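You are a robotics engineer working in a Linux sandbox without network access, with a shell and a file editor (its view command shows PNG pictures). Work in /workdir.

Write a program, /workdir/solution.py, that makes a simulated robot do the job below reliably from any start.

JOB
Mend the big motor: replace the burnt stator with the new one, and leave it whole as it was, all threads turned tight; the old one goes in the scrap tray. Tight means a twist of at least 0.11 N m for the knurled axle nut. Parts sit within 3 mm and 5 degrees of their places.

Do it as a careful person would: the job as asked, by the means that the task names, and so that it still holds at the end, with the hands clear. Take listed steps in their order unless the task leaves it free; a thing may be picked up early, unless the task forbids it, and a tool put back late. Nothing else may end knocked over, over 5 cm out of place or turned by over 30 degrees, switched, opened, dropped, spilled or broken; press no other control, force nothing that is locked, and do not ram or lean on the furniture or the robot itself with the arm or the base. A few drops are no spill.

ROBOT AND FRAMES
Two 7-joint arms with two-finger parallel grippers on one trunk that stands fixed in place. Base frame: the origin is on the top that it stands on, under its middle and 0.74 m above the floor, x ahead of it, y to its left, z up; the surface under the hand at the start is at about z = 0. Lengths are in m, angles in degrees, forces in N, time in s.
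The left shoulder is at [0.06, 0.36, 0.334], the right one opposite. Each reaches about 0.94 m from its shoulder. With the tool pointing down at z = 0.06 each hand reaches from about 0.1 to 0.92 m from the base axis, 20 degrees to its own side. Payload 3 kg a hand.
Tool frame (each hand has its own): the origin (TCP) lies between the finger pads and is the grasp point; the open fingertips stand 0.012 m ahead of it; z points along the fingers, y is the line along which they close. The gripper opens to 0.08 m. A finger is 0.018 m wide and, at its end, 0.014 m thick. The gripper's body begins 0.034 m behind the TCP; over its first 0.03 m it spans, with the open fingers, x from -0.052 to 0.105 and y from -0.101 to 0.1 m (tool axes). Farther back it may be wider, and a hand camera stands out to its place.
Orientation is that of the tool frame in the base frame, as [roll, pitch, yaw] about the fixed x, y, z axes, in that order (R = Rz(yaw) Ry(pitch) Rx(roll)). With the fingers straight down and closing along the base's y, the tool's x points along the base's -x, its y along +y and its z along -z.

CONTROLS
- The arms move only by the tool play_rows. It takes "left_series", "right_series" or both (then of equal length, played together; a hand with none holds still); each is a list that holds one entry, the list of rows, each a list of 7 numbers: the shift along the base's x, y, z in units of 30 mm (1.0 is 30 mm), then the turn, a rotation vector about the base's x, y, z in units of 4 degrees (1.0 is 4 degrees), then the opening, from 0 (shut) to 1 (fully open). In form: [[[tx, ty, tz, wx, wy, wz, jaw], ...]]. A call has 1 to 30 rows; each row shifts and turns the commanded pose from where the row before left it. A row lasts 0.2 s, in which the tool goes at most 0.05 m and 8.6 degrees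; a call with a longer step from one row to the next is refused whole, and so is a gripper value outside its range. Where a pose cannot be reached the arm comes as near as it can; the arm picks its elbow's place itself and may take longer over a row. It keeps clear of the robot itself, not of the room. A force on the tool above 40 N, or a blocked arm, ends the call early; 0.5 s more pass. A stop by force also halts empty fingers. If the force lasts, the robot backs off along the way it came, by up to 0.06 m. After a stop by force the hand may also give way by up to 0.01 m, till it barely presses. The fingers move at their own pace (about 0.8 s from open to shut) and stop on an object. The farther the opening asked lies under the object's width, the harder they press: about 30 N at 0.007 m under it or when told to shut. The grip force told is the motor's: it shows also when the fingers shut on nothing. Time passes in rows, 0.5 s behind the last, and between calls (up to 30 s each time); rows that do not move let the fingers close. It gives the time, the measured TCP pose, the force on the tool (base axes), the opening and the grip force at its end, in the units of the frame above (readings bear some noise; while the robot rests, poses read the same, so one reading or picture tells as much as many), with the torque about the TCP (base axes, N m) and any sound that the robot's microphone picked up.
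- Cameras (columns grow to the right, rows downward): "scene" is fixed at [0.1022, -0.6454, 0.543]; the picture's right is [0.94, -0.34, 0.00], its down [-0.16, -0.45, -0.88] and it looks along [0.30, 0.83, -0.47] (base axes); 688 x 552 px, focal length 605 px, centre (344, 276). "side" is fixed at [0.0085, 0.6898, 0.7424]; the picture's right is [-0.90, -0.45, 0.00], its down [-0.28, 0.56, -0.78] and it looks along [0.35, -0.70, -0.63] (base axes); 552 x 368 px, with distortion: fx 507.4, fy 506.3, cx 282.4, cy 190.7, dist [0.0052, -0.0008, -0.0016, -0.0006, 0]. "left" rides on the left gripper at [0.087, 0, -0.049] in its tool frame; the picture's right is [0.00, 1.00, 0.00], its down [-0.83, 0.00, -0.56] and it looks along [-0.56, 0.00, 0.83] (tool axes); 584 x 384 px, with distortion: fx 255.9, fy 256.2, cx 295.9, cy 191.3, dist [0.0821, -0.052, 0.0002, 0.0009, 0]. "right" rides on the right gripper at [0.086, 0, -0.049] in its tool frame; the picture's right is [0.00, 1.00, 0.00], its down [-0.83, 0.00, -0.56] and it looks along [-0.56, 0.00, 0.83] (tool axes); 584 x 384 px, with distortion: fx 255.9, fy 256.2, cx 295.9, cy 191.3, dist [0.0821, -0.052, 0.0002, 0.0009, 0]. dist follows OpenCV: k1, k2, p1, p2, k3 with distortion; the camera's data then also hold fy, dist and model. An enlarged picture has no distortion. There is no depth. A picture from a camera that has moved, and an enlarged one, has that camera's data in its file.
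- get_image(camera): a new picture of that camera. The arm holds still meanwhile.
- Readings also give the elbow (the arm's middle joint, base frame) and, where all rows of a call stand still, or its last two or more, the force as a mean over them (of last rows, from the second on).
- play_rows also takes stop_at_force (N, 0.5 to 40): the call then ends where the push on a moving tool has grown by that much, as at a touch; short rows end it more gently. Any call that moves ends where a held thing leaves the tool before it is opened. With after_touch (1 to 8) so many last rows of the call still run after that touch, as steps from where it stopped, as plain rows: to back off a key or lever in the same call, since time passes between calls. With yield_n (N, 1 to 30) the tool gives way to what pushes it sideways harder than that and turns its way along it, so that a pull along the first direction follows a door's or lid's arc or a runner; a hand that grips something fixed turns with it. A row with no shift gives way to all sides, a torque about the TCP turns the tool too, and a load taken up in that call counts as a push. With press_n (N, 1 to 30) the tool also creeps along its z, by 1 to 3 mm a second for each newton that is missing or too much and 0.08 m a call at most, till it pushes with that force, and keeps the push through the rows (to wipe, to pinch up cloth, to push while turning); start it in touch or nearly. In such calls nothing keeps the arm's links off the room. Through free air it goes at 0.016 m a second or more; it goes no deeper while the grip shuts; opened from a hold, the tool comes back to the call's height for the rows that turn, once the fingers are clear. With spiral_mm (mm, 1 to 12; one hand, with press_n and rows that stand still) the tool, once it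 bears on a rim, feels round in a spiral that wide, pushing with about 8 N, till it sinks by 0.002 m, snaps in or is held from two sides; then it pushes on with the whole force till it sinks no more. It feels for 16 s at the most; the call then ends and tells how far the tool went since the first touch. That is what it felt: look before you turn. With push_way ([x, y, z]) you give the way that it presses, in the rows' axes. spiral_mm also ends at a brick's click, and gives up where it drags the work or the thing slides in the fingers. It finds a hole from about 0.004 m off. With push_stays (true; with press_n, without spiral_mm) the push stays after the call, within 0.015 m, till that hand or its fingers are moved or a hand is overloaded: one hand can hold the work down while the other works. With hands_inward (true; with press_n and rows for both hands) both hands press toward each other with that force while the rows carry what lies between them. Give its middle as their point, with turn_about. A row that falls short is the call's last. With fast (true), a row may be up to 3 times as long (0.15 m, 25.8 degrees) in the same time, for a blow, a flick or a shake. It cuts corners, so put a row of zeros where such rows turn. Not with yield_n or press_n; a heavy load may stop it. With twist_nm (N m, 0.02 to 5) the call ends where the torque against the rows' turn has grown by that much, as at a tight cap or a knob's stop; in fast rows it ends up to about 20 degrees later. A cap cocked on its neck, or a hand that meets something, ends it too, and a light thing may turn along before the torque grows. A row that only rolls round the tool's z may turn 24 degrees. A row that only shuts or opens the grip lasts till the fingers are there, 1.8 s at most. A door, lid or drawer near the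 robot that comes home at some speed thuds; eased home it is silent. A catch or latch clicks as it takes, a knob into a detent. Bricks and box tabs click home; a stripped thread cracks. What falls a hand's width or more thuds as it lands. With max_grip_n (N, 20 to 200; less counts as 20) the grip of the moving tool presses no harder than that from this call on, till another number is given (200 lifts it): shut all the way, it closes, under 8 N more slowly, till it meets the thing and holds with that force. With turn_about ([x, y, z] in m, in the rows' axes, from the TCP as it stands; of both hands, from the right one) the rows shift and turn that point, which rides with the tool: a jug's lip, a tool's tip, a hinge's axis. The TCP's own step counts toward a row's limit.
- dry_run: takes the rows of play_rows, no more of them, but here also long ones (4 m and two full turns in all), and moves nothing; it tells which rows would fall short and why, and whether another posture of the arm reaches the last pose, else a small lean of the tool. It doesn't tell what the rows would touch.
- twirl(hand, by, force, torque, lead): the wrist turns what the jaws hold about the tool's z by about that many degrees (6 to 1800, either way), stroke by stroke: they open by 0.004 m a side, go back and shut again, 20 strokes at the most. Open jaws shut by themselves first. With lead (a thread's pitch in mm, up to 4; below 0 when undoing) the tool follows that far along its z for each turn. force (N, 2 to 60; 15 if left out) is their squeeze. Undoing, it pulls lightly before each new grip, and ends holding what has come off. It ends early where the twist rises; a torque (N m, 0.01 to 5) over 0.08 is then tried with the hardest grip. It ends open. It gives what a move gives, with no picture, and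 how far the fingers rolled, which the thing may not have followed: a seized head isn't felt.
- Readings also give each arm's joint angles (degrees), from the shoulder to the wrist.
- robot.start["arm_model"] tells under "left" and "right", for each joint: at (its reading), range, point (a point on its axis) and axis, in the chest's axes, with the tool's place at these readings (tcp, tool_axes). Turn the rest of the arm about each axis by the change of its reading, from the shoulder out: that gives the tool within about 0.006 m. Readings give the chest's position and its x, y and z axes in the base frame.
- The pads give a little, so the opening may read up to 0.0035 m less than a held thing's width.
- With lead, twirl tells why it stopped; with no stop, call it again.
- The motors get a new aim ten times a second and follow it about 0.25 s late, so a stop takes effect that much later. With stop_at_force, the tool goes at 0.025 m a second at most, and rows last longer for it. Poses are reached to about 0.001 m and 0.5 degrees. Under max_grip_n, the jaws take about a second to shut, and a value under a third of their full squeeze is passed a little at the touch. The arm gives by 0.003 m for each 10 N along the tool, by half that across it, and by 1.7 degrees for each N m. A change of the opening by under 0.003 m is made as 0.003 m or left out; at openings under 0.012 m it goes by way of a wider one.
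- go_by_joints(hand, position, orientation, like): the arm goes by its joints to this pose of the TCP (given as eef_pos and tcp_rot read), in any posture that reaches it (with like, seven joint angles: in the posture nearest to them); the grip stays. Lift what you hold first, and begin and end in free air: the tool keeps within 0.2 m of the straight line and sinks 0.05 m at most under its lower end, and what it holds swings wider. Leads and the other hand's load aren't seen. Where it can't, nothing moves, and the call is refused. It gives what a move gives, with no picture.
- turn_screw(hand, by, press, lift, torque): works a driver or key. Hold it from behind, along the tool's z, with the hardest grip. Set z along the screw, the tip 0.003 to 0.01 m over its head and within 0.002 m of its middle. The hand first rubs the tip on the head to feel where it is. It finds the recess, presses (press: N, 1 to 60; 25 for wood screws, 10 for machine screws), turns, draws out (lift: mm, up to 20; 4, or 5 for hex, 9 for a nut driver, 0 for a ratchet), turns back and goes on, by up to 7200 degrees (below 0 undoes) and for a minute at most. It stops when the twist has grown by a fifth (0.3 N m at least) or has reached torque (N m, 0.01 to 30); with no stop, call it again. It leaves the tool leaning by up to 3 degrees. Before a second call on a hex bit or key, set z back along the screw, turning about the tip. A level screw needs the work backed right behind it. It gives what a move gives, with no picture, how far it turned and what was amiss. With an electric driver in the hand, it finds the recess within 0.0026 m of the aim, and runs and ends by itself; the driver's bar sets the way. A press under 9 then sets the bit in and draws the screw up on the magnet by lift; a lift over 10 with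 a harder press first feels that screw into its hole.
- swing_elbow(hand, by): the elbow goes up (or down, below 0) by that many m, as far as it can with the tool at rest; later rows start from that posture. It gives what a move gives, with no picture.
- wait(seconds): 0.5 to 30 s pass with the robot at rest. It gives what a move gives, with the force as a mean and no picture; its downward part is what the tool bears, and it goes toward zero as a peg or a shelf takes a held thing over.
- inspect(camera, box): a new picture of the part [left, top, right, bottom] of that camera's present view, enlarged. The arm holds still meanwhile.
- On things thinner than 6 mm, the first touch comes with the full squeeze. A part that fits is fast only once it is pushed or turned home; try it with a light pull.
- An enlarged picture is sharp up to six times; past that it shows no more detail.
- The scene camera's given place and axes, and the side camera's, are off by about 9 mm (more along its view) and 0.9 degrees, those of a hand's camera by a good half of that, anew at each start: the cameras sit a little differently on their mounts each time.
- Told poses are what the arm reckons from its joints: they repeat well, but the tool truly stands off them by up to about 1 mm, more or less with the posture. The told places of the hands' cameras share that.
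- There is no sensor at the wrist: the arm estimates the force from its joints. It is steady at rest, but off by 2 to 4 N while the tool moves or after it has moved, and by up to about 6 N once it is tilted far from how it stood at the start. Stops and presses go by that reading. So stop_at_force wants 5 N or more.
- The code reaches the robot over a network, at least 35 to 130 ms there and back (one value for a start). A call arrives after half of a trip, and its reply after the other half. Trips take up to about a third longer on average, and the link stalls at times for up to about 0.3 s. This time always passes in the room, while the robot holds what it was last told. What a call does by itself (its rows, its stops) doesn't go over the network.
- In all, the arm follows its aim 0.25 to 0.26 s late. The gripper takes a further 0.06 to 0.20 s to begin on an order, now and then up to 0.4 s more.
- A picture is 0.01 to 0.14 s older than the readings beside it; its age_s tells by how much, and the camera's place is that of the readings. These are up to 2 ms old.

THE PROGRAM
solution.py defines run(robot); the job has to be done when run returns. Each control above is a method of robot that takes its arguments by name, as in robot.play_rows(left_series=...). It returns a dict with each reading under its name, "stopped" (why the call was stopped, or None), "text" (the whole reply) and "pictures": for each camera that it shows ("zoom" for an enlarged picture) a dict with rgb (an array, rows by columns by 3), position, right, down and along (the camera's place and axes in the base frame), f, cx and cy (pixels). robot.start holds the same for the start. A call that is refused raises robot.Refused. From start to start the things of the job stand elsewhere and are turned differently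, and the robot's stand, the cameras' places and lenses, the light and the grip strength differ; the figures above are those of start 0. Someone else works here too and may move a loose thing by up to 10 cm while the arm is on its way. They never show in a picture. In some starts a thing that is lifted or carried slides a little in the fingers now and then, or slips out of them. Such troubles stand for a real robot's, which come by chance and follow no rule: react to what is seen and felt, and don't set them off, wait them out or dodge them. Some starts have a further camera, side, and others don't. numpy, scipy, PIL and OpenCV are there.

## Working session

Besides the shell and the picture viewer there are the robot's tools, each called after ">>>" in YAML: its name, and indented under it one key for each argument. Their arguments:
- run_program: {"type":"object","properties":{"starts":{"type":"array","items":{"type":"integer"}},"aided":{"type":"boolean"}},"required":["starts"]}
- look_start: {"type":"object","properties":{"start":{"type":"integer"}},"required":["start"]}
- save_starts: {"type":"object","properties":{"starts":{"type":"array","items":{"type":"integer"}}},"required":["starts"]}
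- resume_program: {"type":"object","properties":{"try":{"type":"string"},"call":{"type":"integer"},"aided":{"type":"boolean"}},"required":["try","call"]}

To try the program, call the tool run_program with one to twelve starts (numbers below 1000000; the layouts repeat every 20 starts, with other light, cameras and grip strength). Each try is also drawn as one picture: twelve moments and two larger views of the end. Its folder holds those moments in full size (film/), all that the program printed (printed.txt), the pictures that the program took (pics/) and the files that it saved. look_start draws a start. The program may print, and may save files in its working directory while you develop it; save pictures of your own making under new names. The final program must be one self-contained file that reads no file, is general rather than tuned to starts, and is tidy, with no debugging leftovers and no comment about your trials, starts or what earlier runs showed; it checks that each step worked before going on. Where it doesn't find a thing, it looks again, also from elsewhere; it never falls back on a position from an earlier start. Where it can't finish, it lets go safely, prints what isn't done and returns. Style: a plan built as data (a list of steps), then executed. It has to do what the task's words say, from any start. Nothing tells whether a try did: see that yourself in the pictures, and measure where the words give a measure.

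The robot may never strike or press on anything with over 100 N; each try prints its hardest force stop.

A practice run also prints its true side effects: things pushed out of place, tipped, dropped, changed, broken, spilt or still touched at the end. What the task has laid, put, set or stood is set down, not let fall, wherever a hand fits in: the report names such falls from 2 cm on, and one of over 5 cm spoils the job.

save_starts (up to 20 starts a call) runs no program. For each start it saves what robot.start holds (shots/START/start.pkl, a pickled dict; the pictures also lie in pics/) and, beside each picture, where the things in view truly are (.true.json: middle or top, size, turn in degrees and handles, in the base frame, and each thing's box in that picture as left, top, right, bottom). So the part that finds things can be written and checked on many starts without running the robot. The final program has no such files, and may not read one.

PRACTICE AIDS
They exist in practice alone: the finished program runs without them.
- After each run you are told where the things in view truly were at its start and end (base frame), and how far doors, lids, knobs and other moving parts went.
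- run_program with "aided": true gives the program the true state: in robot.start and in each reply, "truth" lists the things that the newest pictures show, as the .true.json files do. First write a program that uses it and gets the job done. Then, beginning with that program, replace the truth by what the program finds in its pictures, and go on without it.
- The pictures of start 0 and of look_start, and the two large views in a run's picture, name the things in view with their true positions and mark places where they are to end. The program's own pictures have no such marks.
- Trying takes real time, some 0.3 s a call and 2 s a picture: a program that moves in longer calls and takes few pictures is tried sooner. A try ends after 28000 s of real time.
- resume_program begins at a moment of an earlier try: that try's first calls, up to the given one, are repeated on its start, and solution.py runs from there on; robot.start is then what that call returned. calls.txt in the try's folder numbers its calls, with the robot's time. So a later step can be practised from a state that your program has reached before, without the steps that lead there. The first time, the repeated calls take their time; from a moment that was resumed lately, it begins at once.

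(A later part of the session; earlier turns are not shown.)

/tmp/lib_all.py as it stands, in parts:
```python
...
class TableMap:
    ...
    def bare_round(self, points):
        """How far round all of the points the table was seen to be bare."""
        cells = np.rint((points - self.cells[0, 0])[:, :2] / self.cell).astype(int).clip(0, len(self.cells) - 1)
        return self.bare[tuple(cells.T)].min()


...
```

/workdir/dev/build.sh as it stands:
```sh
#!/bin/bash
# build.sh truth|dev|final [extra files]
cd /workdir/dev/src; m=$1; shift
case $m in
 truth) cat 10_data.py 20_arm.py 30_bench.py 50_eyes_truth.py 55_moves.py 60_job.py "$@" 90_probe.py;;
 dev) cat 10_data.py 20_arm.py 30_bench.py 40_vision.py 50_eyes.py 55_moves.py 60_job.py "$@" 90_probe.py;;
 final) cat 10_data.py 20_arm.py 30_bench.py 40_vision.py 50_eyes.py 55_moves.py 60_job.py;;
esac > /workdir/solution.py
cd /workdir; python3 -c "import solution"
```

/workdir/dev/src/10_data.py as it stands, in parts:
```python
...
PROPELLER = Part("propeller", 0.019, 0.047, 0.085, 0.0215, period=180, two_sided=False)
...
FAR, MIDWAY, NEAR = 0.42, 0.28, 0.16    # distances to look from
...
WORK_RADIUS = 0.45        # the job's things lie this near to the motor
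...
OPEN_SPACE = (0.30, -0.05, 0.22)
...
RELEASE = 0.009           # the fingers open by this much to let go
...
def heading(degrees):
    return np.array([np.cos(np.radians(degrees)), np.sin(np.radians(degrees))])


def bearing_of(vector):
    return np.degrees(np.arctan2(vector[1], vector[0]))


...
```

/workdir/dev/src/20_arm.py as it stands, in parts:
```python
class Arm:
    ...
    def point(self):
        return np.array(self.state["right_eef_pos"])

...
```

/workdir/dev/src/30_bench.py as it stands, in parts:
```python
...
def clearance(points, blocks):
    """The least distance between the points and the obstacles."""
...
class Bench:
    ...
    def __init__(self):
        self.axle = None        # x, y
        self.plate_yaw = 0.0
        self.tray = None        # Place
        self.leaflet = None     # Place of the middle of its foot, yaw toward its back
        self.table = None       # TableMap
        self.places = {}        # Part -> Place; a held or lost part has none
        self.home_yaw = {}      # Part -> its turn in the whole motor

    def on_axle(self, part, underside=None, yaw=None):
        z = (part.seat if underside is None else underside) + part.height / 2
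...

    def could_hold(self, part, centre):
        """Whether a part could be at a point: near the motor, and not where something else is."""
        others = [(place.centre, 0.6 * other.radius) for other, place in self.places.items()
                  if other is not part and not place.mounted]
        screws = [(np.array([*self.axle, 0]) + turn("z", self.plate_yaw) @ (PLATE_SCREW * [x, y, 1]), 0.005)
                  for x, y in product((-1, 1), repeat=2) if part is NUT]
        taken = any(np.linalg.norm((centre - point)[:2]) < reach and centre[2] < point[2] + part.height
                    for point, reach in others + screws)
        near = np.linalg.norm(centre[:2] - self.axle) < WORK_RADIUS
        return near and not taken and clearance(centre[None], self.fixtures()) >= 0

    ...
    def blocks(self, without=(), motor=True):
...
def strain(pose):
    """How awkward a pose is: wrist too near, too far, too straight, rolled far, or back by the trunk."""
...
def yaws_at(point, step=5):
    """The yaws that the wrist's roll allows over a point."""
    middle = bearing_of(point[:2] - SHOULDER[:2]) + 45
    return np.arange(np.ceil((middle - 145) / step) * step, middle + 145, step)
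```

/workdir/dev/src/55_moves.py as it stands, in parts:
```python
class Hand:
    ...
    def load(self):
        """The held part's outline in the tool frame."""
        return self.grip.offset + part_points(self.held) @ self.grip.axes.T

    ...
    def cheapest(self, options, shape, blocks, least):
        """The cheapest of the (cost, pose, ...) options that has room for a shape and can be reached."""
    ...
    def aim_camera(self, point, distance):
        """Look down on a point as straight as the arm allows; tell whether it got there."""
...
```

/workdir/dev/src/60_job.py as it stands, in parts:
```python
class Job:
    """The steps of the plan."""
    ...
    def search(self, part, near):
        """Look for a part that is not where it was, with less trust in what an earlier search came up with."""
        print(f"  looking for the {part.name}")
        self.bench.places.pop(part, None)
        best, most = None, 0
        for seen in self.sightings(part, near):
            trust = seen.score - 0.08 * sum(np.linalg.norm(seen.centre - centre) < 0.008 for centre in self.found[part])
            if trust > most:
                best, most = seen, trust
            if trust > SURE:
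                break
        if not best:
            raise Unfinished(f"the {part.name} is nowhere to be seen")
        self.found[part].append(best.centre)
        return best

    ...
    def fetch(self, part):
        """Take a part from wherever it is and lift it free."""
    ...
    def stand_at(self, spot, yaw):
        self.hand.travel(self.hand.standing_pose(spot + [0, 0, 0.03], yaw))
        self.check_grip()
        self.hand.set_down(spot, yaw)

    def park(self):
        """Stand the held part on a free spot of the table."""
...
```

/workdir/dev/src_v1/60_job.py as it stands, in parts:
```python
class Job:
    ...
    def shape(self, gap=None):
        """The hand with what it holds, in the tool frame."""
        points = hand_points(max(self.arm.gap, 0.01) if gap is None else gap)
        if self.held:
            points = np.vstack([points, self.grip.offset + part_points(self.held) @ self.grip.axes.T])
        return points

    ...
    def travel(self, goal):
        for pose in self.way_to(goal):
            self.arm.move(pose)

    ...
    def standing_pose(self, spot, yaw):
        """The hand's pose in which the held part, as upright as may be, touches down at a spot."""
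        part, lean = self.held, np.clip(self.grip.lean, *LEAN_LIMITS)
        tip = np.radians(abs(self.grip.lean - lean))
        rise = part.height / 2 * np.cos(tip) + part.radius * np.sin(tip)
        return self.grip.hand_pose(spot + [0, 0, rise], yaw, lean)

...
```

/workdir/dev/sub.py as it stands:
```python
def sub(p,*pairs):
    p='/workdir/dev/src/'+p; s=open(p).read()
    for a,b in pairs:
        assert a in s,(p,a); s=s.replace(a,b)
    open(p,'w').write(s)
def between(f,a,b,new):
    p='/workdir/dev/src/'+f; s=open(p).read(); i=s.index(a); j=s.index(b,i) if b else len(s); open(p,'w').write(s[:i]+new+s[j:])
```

```bash
cd /workdir/runs; grep -n "propeller" 054_start6/log.txt | cut -c1-200 | head -30; echo == 17; grep -v dry_run 054_start17/trace.txt | grep -B4 -A4 "near the other" | cut -c1-330; grep -l "near the other arm" 0*/trace.txt | head -20; echo; grep -v dry_run 054_start17/trace.txt | tail -60 | grep -v inspect | cut -c1-200 | tail -42
```

```text
14:step 6: pull off the propeller
15:  .measure propeller 0.73
16:  .place 91 propeller (array([0.1912, 0.1771, 0.1085]), 0, 0, True) None
17:  .in_hand propeller (array([0., 0., 0.]), np.float64(0.0))
18:  .measure propeller 0.65
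19:  .place 106 propeller (array([ 0.3934, -0.1848,  0.0235]), -50, 0, False) None
105:step 19: push on the propeller
106:  .measure propeller -0.08
107:  .place 647 propeller None None
108:  looking for the propeller
109:  .measure propeller 0.24
110:  .place 653 propeller None None
111:  .measure propeller 0.21
112:  .place 658 propeller None None
113:  .measure propeller 0.16
114:  .place 659 propeller None None
115:  .measure propeller 0.2
116:  .place 660 propeller None None
117:  .measure propeller 0.15
118:  .place 665 propeller None None
119:  .measure propeller 0.25
120:  .place 666 propeller None None
121:  .measure propeller 0.19
122:  .place 667 propeller None None
123:  .measure propeller 0.27
124:  .place 673 propeller None None
125:  .measure propeller 0.22
126:  .place 674 propeller None None
127:  .measure propeller 0.23
128:  .place 675 propeller None None
== 17
  61 t=  51.4 play_rows play<move<travel<calibrate                   p=[0.2895, 0.2865, 0.19] r=[179.9, 0.0, -0.2] F=[-0.1, -1.6, -2.0] Mz=0.02 gap=0.0799 g=0.0 q=[36, 41, 42, 92, -31, 59, -91]  
  62 t=  53.6 play_rows play<move<travel<calibrate                   p=[0.2888, 0.2864, 0.1898] r=[179.7, -29.8, 30.2] F=[1.3, -1.0, -0.8] Mz=0.15 gap=0.0799 g=0.1 q=[41, 31, 34, 107, -64, 39, -91]  
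  63 inspect 
  67 t=  55.1 play_rows play<move<travel<calibrate                   p=[0.2893, 0.2862, 0.2198] r=[179.8, -29.8, 30.2] F=[0.7, -1.1, -1.1] Mz=-0.1 gap=0.0799 g=0.0 q=[40, 28, 36, 107, -61, 40, -95]  
  68 t=  57.8 play_rows play<move<travel<calibrate                   p=[0.2888, 0.2863, 0.2198] r=[-179.8, -29.7, -27.5] F=[0.8, -0.7, -0.6] Mz=0.08 gap=0.0799 g=0.1 q=[56, 38, 28, 83, -47, 77, -54] stopped in row 11 (left hand): the arm was blocked (arm near the other arm); the commanded pose is now the mea 
  69 t=  58.6 play_rows play<feel<back_off<attempt                   p=[0.2891, 0.2863, 0.2198] r=[-179.8, -29.7, -27.4] F=[0.8, -0.6, -0.5] Mz=0.08 gap=0.0799 g=0.1 q=[56, 38, 28, 84, -47, 77, -54]  
  73 t=  60.6 play_rows play<move<travel<aim_camera                  p=[0.2894, 0.2858, 0.3512] r=[179.8, -29.7, -27.2] F=[0.5, -0.9, 0.6] Mz=-0.05 gap=0.0799 g=0.1 q=[57, 33, 30, 74, -43, 90, -62]  
  74 t=  63.6 play_rows play<move<travel<aim_camera                  p=[0.2892, 0.2445, 0.3506] r=[179.9, 0.1, -89.9] F=[0.6, -1.8, -1.1] Mz=0.0 gap=0.0799 g=0.0 q=[43, 18, 30, 93, -9, 70, -14]  
  75 get_image 
054_start17/trace.txt

 851 t= 611.5 play_rows play<move<travel<aim_camera                  p=[0.1127, 0.2012, 0.3143] r=[-180.0, -5.8, -114.8] F=[0.6, -1.5, -0.3] Mz=-0.03 gap=0.013 g=0.2 q=[21, 16, 67, 111, -13, 68, 29]  
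 852 t= 612.5 play_rows play<move<travel<aim_camera                  p=[0.1127, 0.2013, 0.3145] r=[-180.0, -5.7, -114.7] F=[0.6, -1.5, -0.4] Mz=-0.03 gap=0.013 g=0.2 q=[21, 15, 67, 111, -13, 68, 29]  
 853 t= 613.9 play_rows stand<set_gap<back_off<bring                 p=[0.1127, 0.2013, 0.3144] r=[-180.0, -5.7, -114.7] F=[0.6, -1.5, -0.4] Mz=-0.03 gap=0.022 g=0.0 q=[21, 15, 67, 111, -13, 68, 29]  
 854 t= 614.7 play_rows play<feel<back_off<bring                     p=[0.1127, 0.2013, 0.3144] r=[-180.0, -5.7, -114.7] F=[0.7, -1.5, -0.4] Mz=-0.03 gap=0.022 g=0.0 q=[21, 15, 67, 111, -13, 68, 29]  
 858 t= 616.1 play_rows play<move<travel<aim_camera                  p=[0.1123, 0.2007, 0.3468] r=[-180.0, -5.7, -114.7] F=[-0.3, 0.1, -0.3] Mz=-0.33 gap=0.022 g=0.1 q=[19, 13, 69, 108, -10, 72, 27]  
 859 t= 618.9 play_rows play<move<travel<aim_camera                  p=[0.1803, 0.2016, 0.3473] r=[-180.0, -17.9, 180.0] F=[-1.3, -1.1, -1.2] Mz=0.0 gap=0.022 g=0.1 q=[18, 12, 57, 107, 7, 70, 73]  
 864 t= 623.0 play_rows play<move<travel<aim_camera                  p=[0.14, 0.2004, 0.3465] r=[179.8, -33.9, -179.8] F=[-0.9, -2.7, -0.4] Mz=-0.14 gap=0.022 g=0.1 q=[14, 15, 62, 108, 19, 72, 69]  
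 865 t= 625.4 play_rows play<move<travel<aim_camera                  p=[0.1396, 0.2, 0.123] r=[180.0, -34.2, 179.7] F=[-1.9, -1.5, 0.6] Mz=0.04 gap=0.022 g=0.1 q=[27, 37, 48, 117, 7, 46, 67]  
 869 t= 629.3 play_rows play<move<travel<aim_camera                  p=[0.1399, 0.1998, 0.3503] r=[180.0, -34.1, 179.7] F=[-2.2, -2.0, -0.1] Mz=-0.21 gap=0.022 g=0.0 q=[14, 15, 62, 108, 20, 73, 69]  
 870 t= 632.9 play_rows play<move<travel<aim_camera                  p=[0.2923, 0.1647, 0.35] r=[179.9, -0.3, -89.9] F=[0.5, -0.3, -0.2] Mz=0.09 gap=0.022 g=0.0 q=[-3, 12, 74, 110, -13, 66, -14]  
 875 t= 638.9 play_rows play<move<travel<aim_camera                  p=[0.2315, 0.1633, 0.3502] r=[-179.9, 18.2, -90.0] F=[1.3, -1.2, -0.8] Mz=-0.1 gap=0.022 g=0.0 q=[3, -18, 64, 129, 33, 46, -41]  
 876 t= 640.0 play_rows play<move<travel<aim_camera                  p=[0.2311, 0.1642, 0.3202] r=[180.0, 18.1, -90.0] F=[0.7, -0.8, 0.8] Mz=0.17 gap=0.022 g=0.1 q=[1, -15, 67, 131, 31, 41, -41]  
 880 t= 645.3 play_rows play<move<travel<aim_camera                  p=[0.2308, 0.1636, 0.3504] r=[180.0, 18.1, -90.0] F=[-0.6, -0.5, -1.6] Mz=-0.2 gap=0.022 g=0.1 q=[3, -18, 63, 128, 32, 46, -41]  
 881 t= 647.6 play_rows play<move<travel<aim_camera                  p=[0.3528, 0.2698, 0.3498] r=[-180.0, 0.1, -90.1] F=[1.1, -0.5, -1.0] Mz=0.0 gap=0.022 g=0.0 q=[26, 37, 54, 77, -30, 79, -8]  
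 886 t= 655.7 play_rows play<move<travel<aim_camera                  p=[0.2603, 0.2507, 0.3508] r=[-179.7, -34.0, 179.8] F=[-0.1, -1.8, -1.4] Mz=-0.06 gap=0.022 g=0.1 q=[27, 33, 48, 82, 7, 84, 71]  
 887 t= 657.1 play_rows play<move<travel<aim_camera                  p=[0.26, 0.2506, 0.3144] r=[-179.8, -34.0, 179.9] F=[-2.4, -1.7, -1.6] Mz=-0.04 gap=0.022 g=0.2 q=[27, 35, 47, 85, 7, 80, 69]  
 892 t= 662.3 play_rows play<move<travel<aim_camera                  p=[0.2602, 0.2504, 0.3471] r=[-179.8, -34.0, 179.9] F=[-1.1, -2.3, -1.0] Mz=-0.45 gap=0.022 g=0.0 q=[27, 33, 47, 82, 7, 84, 70]  
 893 t= 665.1 play_rows play<move<travel<aim_camera                  p=[0.1342, 0.109, 0.3458] r=[179.8, -17.9, -119.9] F=[0.9, -0.8, -0.1] Mz=0.03 gap=0.022 g=0.0 q=[14, -6, 62, 117, 10, 83, 12]  
 898 t= 672.5 play_rows play<move<travel<aim_camera                  p=[0.1389, 0.2011, 0.346] r=[179.8, -34.3, -179.7] F=[-0.8, -1.4, -0.3] Mz=-0.15 gap=0.022 g=0.1 q=[16, 15, 59, 108, 21, 73, 68]  
 899 t= 674.8 play_rows play<move<travel<aim_camera                  p=[0.1383, 0.2008, 0.1235] r=[179.9, -34.1, -180.0] F=[-0.8, -1.1, -1.5] Mz=0.27 gap=0.022 g=0.0 q=[29, 37, 47, 117, 8, 46, 66]  
 903 t= 678.7 play_rows play<move<travel<aim_camera                  p=[0.1389, 0.2009, 0.3511] r=[179.9, -33.9, 180.0] F=[-2.6, -1.9, -2.1] Mz=-0.14 gap=0.022 g=0.0 q=[16, 14, 60, 108, 21, 73, 69]  
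 904 t= 682.3 play_rows play<move<travel<aim_camera                  p=[0.2791, 0.2075, 0.3507] r=[179.8, 0.0, -90.2] F=[-0.8, 0.1, -0.9] Mz=0.04 gap=0.022 g=0.1 q=[10, 21, 66, 102, -20, 70, -7]  
 909 t= 688.3 play_rows play<move<travel<aim_camera                  p=[0.2796, 0.1175, 0.3506] r=[179.8, -17.9, -90.0] F=[0.8, -1.7, 0.1] Mz=-0.13 gap=0.022 g=0.1 q=[4, 13, 68, 105, -17, 87, -11]  
 910 t= 689.5 play_rows play<move<travel<aim_camera                  p=[0.2793, 0.1178, 0.3467] r=[179.8, -18.0, -90.0] F=[0.3, -0.3, 1.3] Mz=0.04 gap=0.022 g=0.0 q=[5, 14, 68, 106, -17, 86, -11]  
 914 t= 694.6 play_rows play<move<travel<aim_camera                  p=[0.228, 0.375, 0.3466] r=[-179.9, 17.8, -29.9] F=[0.4, -1.1, -1.0] Mz=0.09 gap=0.022 g=0.1 q=[37, 54, 65, 63, -32, 78, -59]  
 915 t= 695.8 play_rows play<move<travel<aim_camera                  p=[0.2283, 0.3753, 0.3195] r=[-179.8, 17.8, -30.0] F=[0.3, 0.1, -1.3] Mz=0.18 gap=0.022 g=0.2 q=[36, 55, 64, 66, -33, 74, -59]  
 919 t= 701.4 play_rows play<move<travel<aim_camera                  p=[0.2791, 0.3012, 0.3193] r=[-180.0, 18.2, -90.1] F=[-0.4, -0.7, -1.6] Mz=0.2 gap=0.022 g=0.1 q=[19, 32, 60, 100, -29, 47, -1]  
 923 t= 706.6 play_rows play<move<travel<aim_camera                  p=[0.2803, 0.3012, 0.3508] r=[-179.9, 18.2, -90.0] F=[1.1, -0.8, -0.3] Mz=0.03 gap=0.022 g=0.0 q=[17, 31, 63, 97, -28, 51, -2]  
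 924 t= 708.8 play_rows play<move<travel<aim_camera                  p=[0.4599, 0.2072, 0.3502] r=[179.9, 0.0, -89.9] F=[0.9, -0.1, -0.4] Mz=0.01 gap=0.022 g=0.1 q=[16, 37, 53, 77, -29, 79, -19]  
 929 t= 713.9 play_rows play<move<travel<aim_camera                  p=[0.4601, 0.1176, 0.3512] r=[-179.9, -17.7, -90.2] F=[0.5, -1.7, 0.1] Mz=-0.23 gap=0.022 g=0.0 q=[14, 31, 52, 82, -31, 94, -21]  
 930 t= 715.1 play_rows play<move<travel<aim_camera                  p=[0.4596, 0.118, 0.346] r=[-179.8, -18.3, -89.8] F=[0.3, -1.0, 0.0] Mz=0.08 gap=0.022 g=0.1 q=[14, 31, 51, 82, -32, 94, -22]  
 937 t= 722.5 play_rows play<move<travel<aim_camera                  p=[0.2792, -0.0825, 0.3465] r=[-179.7, -18.0, -90.0] F=[1.5, -0.9, -0.4] Mz=-0.04 gap=0.022 g=0.0 q=[6, -37, 44, 140, 11, 80, -51] 
 941 t= 728.2 play_rows play<move<travel<aim_camera                  p=[0.4602, 0.3012, 0.3463] r=[180.0, 17.8, -90.2] F=[0.0, 0.3, -0.8] Mz=-0.16 gap=0.022 g=0.0 q=[24, 43, 49, 72, -26, 61, -19]  
 942 t= 729.4 play_rows play<move<travel<aim_camera                  p=[0.4604, 0.3011, 0.3192] r=[-179.9, 17.8, -90.2] F=[0.8, -2.2, -0.7] Mz=0.06 gap=0.022 g=0.0 q=[23, 44, 49, 75, -27, 58, -19]  
```

```bash
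cd /workdir/dev; cat src/50_eyes.py; grep -n "WORK_RADIUS" src/[1-6]*.py | grep -v truth
```

```text
def round_edge(half, z, *margins):
    return np.vstack([rectangle(half, z, 5, margin)[:, 0] for margin in margins])


def across_leaflet(z, ys, before=0.0):
    return np.array([[z / LEAFLET_SLOPE - before, side * y, z] for y in ys for side in (-1, 1)])


PLATE_MARKS = [("motor", round_edge(PLATE_HALF, PLATE_TOP, -0.006)), ("table", round_edge(PLATE_HALF, 0, 0.008))]
MOTOR_MARKS = [*PLATE_MARKS, ("near_blue", ring(0.012, 0.08, 6))]   # the bell shows only from the side
TRAY_MARKS = [("red", round_edge(TRAY_HALF, TRAY_RIM, -0.002, -0.006)),
              ("not_red", round_edge(TRAY_HALF, TRAY_RIM, 0.002, 0.006))]
LEAFLET_MARKS = [("table", across_leaflet(0, np.arange(0.02, 0.21, 0.03), 0.008)),
                 ("grey", across_leaflet(0.012, np.arange(0.02, 0.21, 0.03))),
                 ("grey", across_leaflet(0.03, (0.19, 0.2))), ("table", across_leaflet(0.03, (0.22, 0.23)))]
STRETCH = 0.24             # of table that one view of a search spans
SURE, FAINT = 0.5, 0.36    # scores of a match that needs no second thought, and of the poorest that counts


def shifts_within(reach, step, zs=(0,)):
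    steps = np.arange(-reach, reach, step)
    return np.stack(np.meshgrid(steps, steps, zs), axis=-1).reshape(-1, 3)


def on_sight_line(view, point, z):
    return point + (point - view.position) * (z - point[2]) / (point[2] - view.position[2])


class Eyes:
    """Finds and measures things with the hand camera."""

    def __init__(self, arm, bench):
        self.arm, self.bench = arm, bench
        self.correction = np.zeros(6)   # of the camera's place and axes
        self.white = None               # the camera's colour cast
        self.lens = None                # the camera's data, in the tool frame
        self.overviews = []

    def wide(self, in_the_way):
        """The camera's whole view, down to the first of these points of the tool frame."""
        picture = self.arm.call("get_image", camera="right")["pictures"]["right"]
        point, axes = self.arm.point, self.arm.axes
        if self.lens is None:
            self.lens = {**picture, **{name: picture[name] @ axes for name in ("right", "down", "along")},
                         "position": (picture["position"] - point) @ axes}
            light = View(picture, self.correction).light[picture["rgb"].max(axis=-1) < 240]
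            brightest = light[light.min(axis=1) >= np.percentile(light.min(axis=1), 97)]
            self.white = np.median(brightest - brightest[:, 1:2], axis=0)
        view = View(picture, self.correction, self.white)
        view.frame[1] = view.project(point + in_the_way[in_the_way[:, 2] > 0] @ axes.T)[:, 1].min() - 10
        return view

    def close(self, point, size):
        """An enlarged view that spans size at a point."""
        whole, point = View(self.lens, self.correction), (point - self.arm.point) @ self.arm.axes
        extent = whole.frame * np.clip(size * whole.scale(point) / whole.frame[1], 1 / 6, 1)
        corner = np.clip(whole.project(point) - extent / 2, 0, whole.frame - extent)
        reply = self.arm.call("inspect", camera="right", box=[int(v) for v in (*corner, *(corner + extent))])
        return View(reply["pictures"]["zoom"], self.correction, self.white)

    # ---- the table

    def survey(self):
        """Find the bare table, the leaflet and the tray in the overviews; give about where the motor is."""
        bench = self.bench
        for view in self.overviews:
            view.aim(self.correction)
        bench.table = table = TableMap(self.overviews, (0.35, 0.05), 0.6, 0.004)
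        before_robot = table.cells[..., 0] > 0.1
        motor = table.best_place(MOTOR_MARKS, range(-90, 90, 10), before_robot)[1].centre
        at_hand = table.distance_from(motor[:2] if bench.axle is None else bench.axle) < WORK_RADIUS
        bench.tray = table.best_place(TRAY_MARKS, range(-90, 90, 5), at_hand)[1]
        off_the_wall = table.cells[..., 0] < table.far_edge - LEAFLET_HALF[0]
        score, leaflet = table.best_place(LEAFLET_MARKS, range(-60, 61, 2), at_hand & before_robot & off_the_wall)
        bench.leaflet = leaflet if score > 0.5 else None
        return motor

    def locate(self, marks, point, reach, in_the_way):
        """Where the thing with these marks is, if it is in view within reach of a point."""
        table = TableMap([self.wide(in_the_way)], point, reach + 0.09, 0.0015)
        score, place = table.best_place(marks, range(-90, 90, 3), table.distance_from(point[:2]) < reach)
        return place if score > 0.78 else None

    def sees_tray(self, in_the_way):
        """Whether what shows of the tray's rim is where it should be."""
        view, tray = self.wide(in_the_way), self.bench.tray
        marks = [(view.colours[colour], tray.centre + points @ tray.axes.T) for colour, points in TRAY_MARKS]
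        return all(view.read(mask, points).sum() >= 0.5 * view.shows(points).sum() for mask, points in marks)

    # ---- the motor

    def set_motor(self, axle, plate_yaw, propeller_yaw):
        bench = self.bench
        bench.axle, bench.plate_yaw = axle, plate_yaw
        bench.home_yaw = {part: plate_yaw for part in LOOKS} | {PROPELLER: propeller_yaw}
        bench.places = {part: bench.on_axle(part) for part in OLD_MOTOR}

    def fit_motor(self, views, plate_yaw):
        """Fit the motor and the camera's errors together: to the plate, then to the propeller as well."""
        plate, propeller = rectangle(PLATE_HALF, PLATE_TOP, 24), {view: np.zeros((0, 2, 3)) for view in views}
        z = self.bench.on_axle(PROPELLER).centre[2]

        def edges_of(view, values):
            x, y, plate_yaw, propeller_yaw, *correction = values
            view.aim(np.array(correction))
            return np.vstack([placed(plate, [x, y, 0], turn("z", plate_yaw)),
                              placed(propeller[view], [x, y, z], turn("z", propeller_yaw))])

        spread = np.array([0.01, 0.01, 10, 3, 0.006, 0.006, 0.01, 0.01, 0.01, 0.01])
        values = [*self.bench.axle, plate_yaw, 0, *self.correction]
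        values, _ = fit_edges(views, edges_of, values, spread, (36, 36, 20, 10, 5), shade=np.array([1.0, 0, -1]))
        centre = np.array([*values[:2], z])
        axes = Match(views[0], PROPELLER, centre).spun(centre, np.eye(3))
        values[3] = bearing_of(axes[:, 0])
        for view in views:
            propeller[view] = np.vstack([outline(PROPELLER, (view.position - centre) @ axes)[0], blade_edges()])
        return fit_edges(views, edges_of, values, spread, (8, 5, 3, 2))

    def calibrate(self, views):
        """Find the axle and correct the camera; tell whether the views fit well enough."""
        fits = [self.fit_motor(views, self.bench.plate_yaw + more) for more in range(0, 180, 30)]
        values, share = max(fits, key=lambda fit: fit[1])
        if share < 0.55:
            return False
        self.correction = values[4:]
        self.set_motor(values[:2], *values[2:4])
        self.survey()
        return True

    # ---- the parts

    def guesses(self, part, view, point, reach, tips):
        """The ways in which a part may rest where a point shows, in groups: by its tip, and on the motor."""
        def at(underside, tip, yaw=0.0):
            return Place(on_sight_line(view, point, underside + part.half_height(tip)), yaw, tip)

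        ends, step = (0,) if part.two_sided else (0, 180), round(0.15 / part.radius)
        groups = [[at(z, tip) for z in (0, PLATE_TOP)] for tip in ends]
        groups += [[at(TRAY_FLOOR, tip, yaw) for yaw in range(0, 180 if tip == 90 and part.two_sided else 360, step)]
                   for tip in tips if tip <= 90 or not part.two_sided]
        high = [at(z, tip) for z in np.arange(0.049, AXLE_TOP + 0.005, 0.008) for tip in ends]
        high = [guess for guess in high if np.linalg.norm(guess.centre[:2] - self.bench.axle) < reach + FLANGE_RADIUS]
        return [*groups, high]

    def place_of(self, part, view, sighting):
        """The place of a sighted part, put right to what it rests on; none if no part can be there."""
        bench, axes = self.bench, sighting.axes
        tip = np.degrees(np.arccos(np.clip(axes[2, 2], -1, 1)))
        if abs(wrap(tip, 90)) < 7:
            tip = 90 * round(tip / 90)
        yaw = bearing_of(axes[:, 1]) - 90
        if tip % 180:
            yaw = snapped(bearing_of(axes[:, 2]), yaw, 180 * (part is PROPELLER))[0]
        place = Place(sighting.centre, yaw, tip, score=sighting.score - 0.04 * (bool(tip % 180) + bool(tip % 90)))
        place = place.flipped if part.two_sided and tip > 90 else place
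        underside = place.centre[2] - part.half_height(tip)
        from_axle = np.linalg.norm(place.centre[:2] - bench.axle)
        if 0 < tip < 40 and from_axle < 0.6 * part.radius and 0.04 < underside < AXLE_TOP:
            return replace(place, mounted=True)
        if from_axle < 0.004 and underside > 0.04:
            seated = abs(underside - part.seat) < 0.0025
            return replace(place, centre=bench.on_axle(part, None if seated else underside).centre, mounted=True)
        # Its distance shows poorly, so it is taken to rest on what lies under it.
        level = bench.level_at(on_sight_line(view, place.centre, PLATE_TOP / 2 + part.half_height(tip)))
        level *= not tip % 90 or underside > level / 2
        if abs(underside - level) < 0.012 and not (part is PROPELLER and tip > 90):
            place = replace(place, centre=on_sight_line(view, place.centre, level + part.half_height(tip)))
        through_axle = from_axle < part.radius and underside < AXLE_TOP - 0.01
        supported = level - 0.012 < underside < (AXLE_TOP + 0.01 if from_axle < 0.06 else 0.04)
        return place if supported and not through_axle and bench.could_hold(part, place.centre) else None

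    def best_match(self, part, place, view):
        """The likeliest place of a part that is about at a place: as it was, elsewhere on the axle, or fallen."""
        match, found = Match(view, part, place.centre), []
        threaded = [self.bench.on_axle(part, z) for z in np.arange(part.seat, AXLE_TOP + 0.002, 0.002)]
        threaded = [guess for guess in threaded
                    if np.linalg.norm(on_sight_line(view, place.centre, guess.centre[2]) - guess.centre) < 0.025]
        cocked = [Place(guess.centre, yaw, 25) for guess in threaded[2::8] for yaw in range(0, 360, 30)]
        reach = max(0.012, part.radius)
        fallen = self.guesses(part, view, place.centre, reach, (25, 60, 90, 120, 155))
        for group in filter(None, [[place], threaded[:1], threaded[1:], cocked, *fallen]):
            for peak in islice(match.peaks(group, shifts_within(0.002 if group[0].mounted else reach, 0.0007)), 1):
                found.append(self.place_of(part, view, match.fitted(peak.centre, peak.axes)))
            first = found[0] if found else None
            if first and first.score > SURE and (part.is_seated(first) or not (first.tip or first.mounted)):
                break
        return max(filter(None, found), key=lambda seen: seen.score, default=None)

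    def measure(self, part, place):
        """Where exactly a part is, if it is about at a place; on the grey plate the nut shows best in a wide view."""
        close_up = 0.15 if part is PROPELLER else max(0.06, 4 * part.radius)
        for size, least in [(close_up, FAINT)] + [(STRETCH, SURE)] * (part is NUT):
            seen = self.best_match(part, place, self.close(place.centre, size))
            if seen and seen.score > least:
                # Only one end of the nut takes the thread, so keep track of which is which.
                return seen.flipped if part is NUT and seen.axes[:, 2] @ place.axes[:, 2] < -0.2 else seen
        return None

    def find(self, part, point):
        """Where a part seems to be in the stretch of table round a point; the likeliest place first."""
        point, reach = np.array([*point, 0]), 0.13
        view = self.close(point, STRETCH)
        guesses = list(chain(*self.guesses(part, view, point, reach, [90])))
        peaks = Match(view, part, point).peaks(guesses, shifts_within(reach, 0.001))
        peaks = (peak for peak in peaks if self.bench.could_hold(part, peak.centre))
        found = [self.measure(part, peak) for peak in islice(peaks, 3)]
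        return sorted(filter(None, found), key=lambda seen: -seen.score)

    def in_hand(self, part, grip):
        """How a held part sits in the fingers now; none if it is not seen there."""
        point, hand = self.arm.point, self.arm.axes
        centre, axes = point + hand @ grip.offset, hand @ grip.axes
        view = self.close(centre, 0.13 if part is PROPELLER else max(0.05, 3.6 * part.radius))
        match = Match(view, part, centre)
        slides = centre + shifts_within(0.003, 0.0005, np.arange(-0.012, 0.004, 0.0005))
        sighting = match.fitted(slides[match.scores(slides, axes, False).argmax()], axes, sweep=15)
        # Its distance shows poorly, and it slides downward rather than sideways.
        sight, aside = sighting.centre - view.position, (sighting.centre - centre)[:2]
        seen = sighting.centre - sight * (aside @ sight[:2]) / (sight[:2] @ sight[:2] + 0.12 * sight @ sight)
        offset = (seen - point) @ hand * [1, 0, 1]
        swing = Rotation.from_matrix(axes.T @ sighting.axes).as_rotvec(degrees=True)
        if sighting.score < FAINT:
            return None
        if np.hypot(*swing[:2]) < 3:
            swing[:2] = 0
        slid = np.linalg.norm(offset - grip.offset) > 0.0015
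        return Grip(offset if slid else grip.offset, grip.axes @ Rotation.from_rotvec(swing, degrees=True).as_matrix())
src/10_data.py:94:WORK_RADIUS = 0.45        # the job's things lie this near to the motor
src/30_bench.py:96:        near = np.linalg.norm(centre[:2] - self.axle) < WORK_RADIUS
src/50_eyes.py:73:        at_hand = table.distance_from(motor[:2] if bench.axle is None else bench.axle) < WORK_RADIUS
src/60_job.py:24:            if np.linalg.norm(point - self.bench.axle) < WORK_RADIUS and self.hand.aim_camera(point, FAR):
src/60_job.py:120:        for distance in np.arange(0.10, WORK_RADIUS - 0.03, 0.015):
src/60_job.py:319:        _, likeliest = table.best_place(marks, [0], table.distance_from(self.bench.axle) < WORK_RADIUS)
```

```bash
cd /workdir; python3 - <<'E'
import json,glob,collections,numpy as np
D=collections.defaultdict(list)
for d in glob.glob('shots/*'):
    T={}
    for f in glob.glob(d+'/**/*.true.json',recursive=True):
        j=json.load(open(f))
        for t in (j if isinstance(j,list) else j.get('things',[])): T[t['name']]=t
    if 'motor bell' not in T: continue
    m=np.array(T['motor bell'].get('centre'))[:2]
    for n,t in T.items():
        c=t.get('centre') or t.get('top')
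        if c: D[n].append((np.array(c)[:2]-m, t.get('size')))
for n,v in D.items():
    a=np.array([x[0] for x in v]); r=np.linalg.norm(a,axis=1); print(n,len(v),a.mean(0).round(3),r.min().round(3),r.max().round(3),v[0][1])
E
ls runs/054_start6/pics | head -20; python3 - <<'E'
import cv2,glob,re,numpy as np
fs=sorted(glob.glob('/workdir/runs/054_start6/pics/*_right.png'))[:4]
cv2.imwrite('/workdir/dev/ov.png',np.vstack([np.hstack([cv2.imread(f) for f in fs[:2]]),np.hstack([cv2.imread(f) for f in fs[2:4]])]))
E
```

```text
new stator 20 [-0.034 -0.147] 0.122 0.269 [0.041, 0.041, 0.014]
motor bell 20 [0. 0.] 0.0 0.0 [0.05, 0.05, 0.04]
large black propeller 20 [ 0.    -0.001] 0.0 0.001 [0.254, 0.038, 0.047]
lift scrap 20 [-0.019 -0.245] 0.166 0.337 [0.104, 0.094]
motor leaflet 20 [0.265 0.004] 0.203 0.324 [0.42, 0.193, 0.265]
scrap tray 5 [ 0.053 -0.226] 0.166 0.285 [0.11, 0.1, 0.028]
000_left.json
000_left.png
000_right.json
000_right.png
000_scene.json
000_scene.png
000_side.json
000_side.png
008_right.json
008_right.png
013_right.json
013_right.png
017_right.json
017_right.png
023_right.json
023_right.png
027_right.json
027_right.png
033_right.json
033_right.png
```

View /workdir/dev/ov.png

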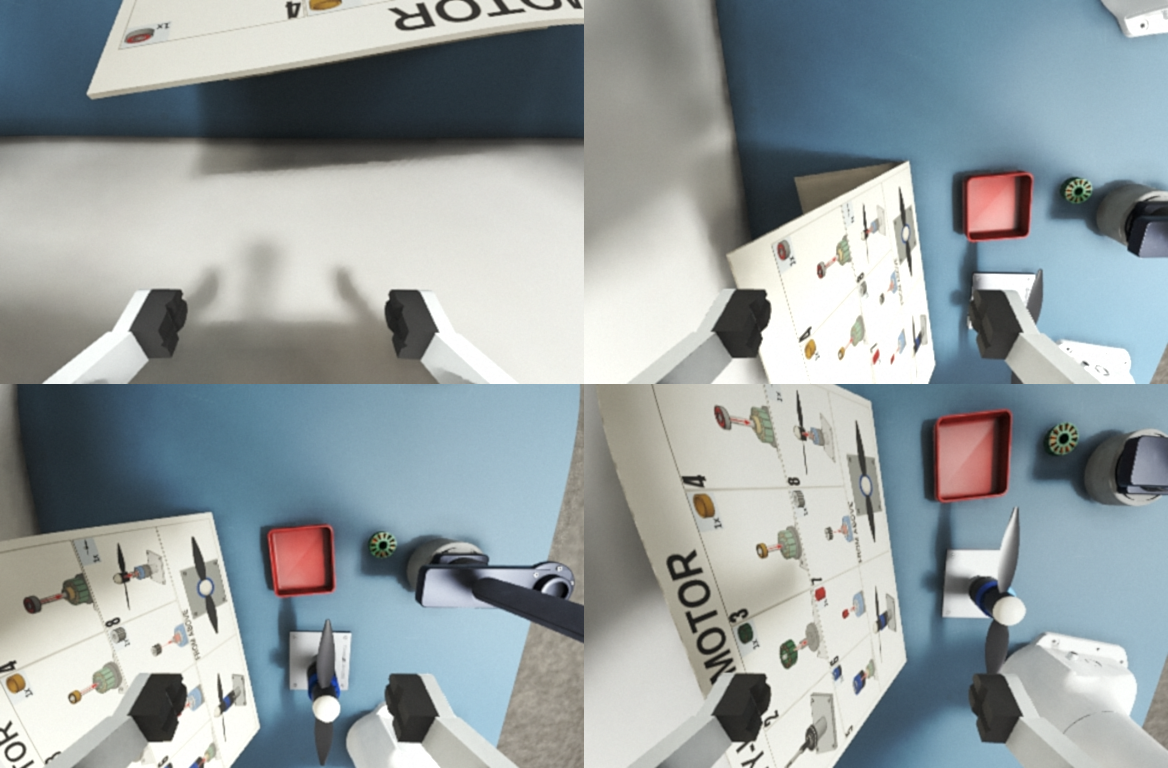

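```bash
cd /workdir/dev; python3 - <<'E'
from sub import sub
sub('10_data.py',
('''WORK_RADIUS = 0.45        # the job's things lie this near to the motor
''','''WORK_RADIUS = 0.45        # the job's things lie this near to the motor
STRAY = 0.15              # or this near to where they were missed
'''))
sub('30_bench.py',
('''        self.home_yaw = {}      # Part -> its turn in the whole motor
''','''        self.home_yaw = {}      # Part -> its turn in the whole motor
        self.missed_at = {}     # Part -> x, y from which it was last searched for
'''),
('''    def could_hold(self, part, centre):
        """Whether a part could be at a point: near the motor, and not where something else is."""
''','''    def in_range(self, part, point):
        return (np.linalg.norm(point[:2] - self.axle) < WORK_RADIUS
                or np.linalg.norm(point[:2] - self.missed_at.get(part, self.axle)) < STRAY)

    def could_hold(self, part, centre):
        """Whether a part could be at a point: in range, and not where something else is."""
'''),
('''        near = np.linalg.norm(centre[:2] - self.axle) < WORK_RADIUS
        return near and not taken''','''        return self.in_range(part, centre) and not taken'''))
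sub('60_job.py',
('''            if np.linalg.norm(point - self.bench.axle) < WORK_RADIUS and self.hand.aim_camera(point, FAR):
''','''            if self.bench.in_range(part, point) and self.hand.aim_camera(point, FAR):
'''),
('''        self.bench.places.pop(part, None)
        best, most''','''        self.bench.places.pop(part, None)
        self.bench.missed_at[part] = near[:2]
        best, most'''))
E
cat > src/x_far.py <<'E'

SAID = 12
_rng = None; _moved = []
def _shift(self, part):
    """Stand a parked part out by the edge of the range, and leave the bench believing it is up to 10 cm nearer."""
    h, b = self.hand, self.bench
    self.fetch(part)
    for _ in range(400):
        way = heading(_rng.uniform(-110, -30)); d = _rng.uniform(0.43, 0.52)
        spot = np.array([*(b.axle + d * way), 0])
        told = spot - [*(_rng.uniform(max(0.04, d - 0.42), 0.1) * heading(bearing_of(way) + _rng.uniform(-25, 25))), 0]
        if b.table.bare_round(spot[None]) < (0.1 if part is PROPELLER else 0.04) or strain(np.array([*spot, 90, 0])) > 0.12: continue
        if clearance(spot[None], b.blocks()) < (0.14 if part is PROPELLER else 0.05): continue
        choice = h.cheapest([(0, h.standing_pose(spot, yaw)) for yaw in yaws_at(spot, 30)], h.shape(RELEASE), b.blocks(), 0.008)
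        if choice:
            self.stand_at(spot, choice[0][3]); place = b.places[part]
            b.places[part] = replace(place, centre=told + [0, 0, place.centre[2]], yaw=place.yaw + _rng.uniform(-20, 20))
            h.travel(np.array([*OPEN_SPACE, 90, 0])); _moved.append(part)
            print("MOVED", part.name, spot.round(3), round(d, 3), "by", np.linalg.norm(spot - told).round(3)); return
    self.park()
_put = Job.put_on
def _p(self, part):
    global _rng
    if _rng is None: _rng = np.random.default_rng(int(1e7 * abs(self.eyes.correction[0])))
    if part not in _moved and (part is PROPELLER or len(_moved) < 2 and _rng.random() < 0.4) and part in self.bench.places and not self.hand.held and not self.bench.places[part].mounted:
        _shift(self, part)
    n = self.arm.robot.n
    _put(self, part)
    if part in _moved: print("BACK", part.name, "calls", self.arm.robot.n - n)
Job.put_on = _p
E
./build.sh dev x_far.py
```

```text
(no output)
```

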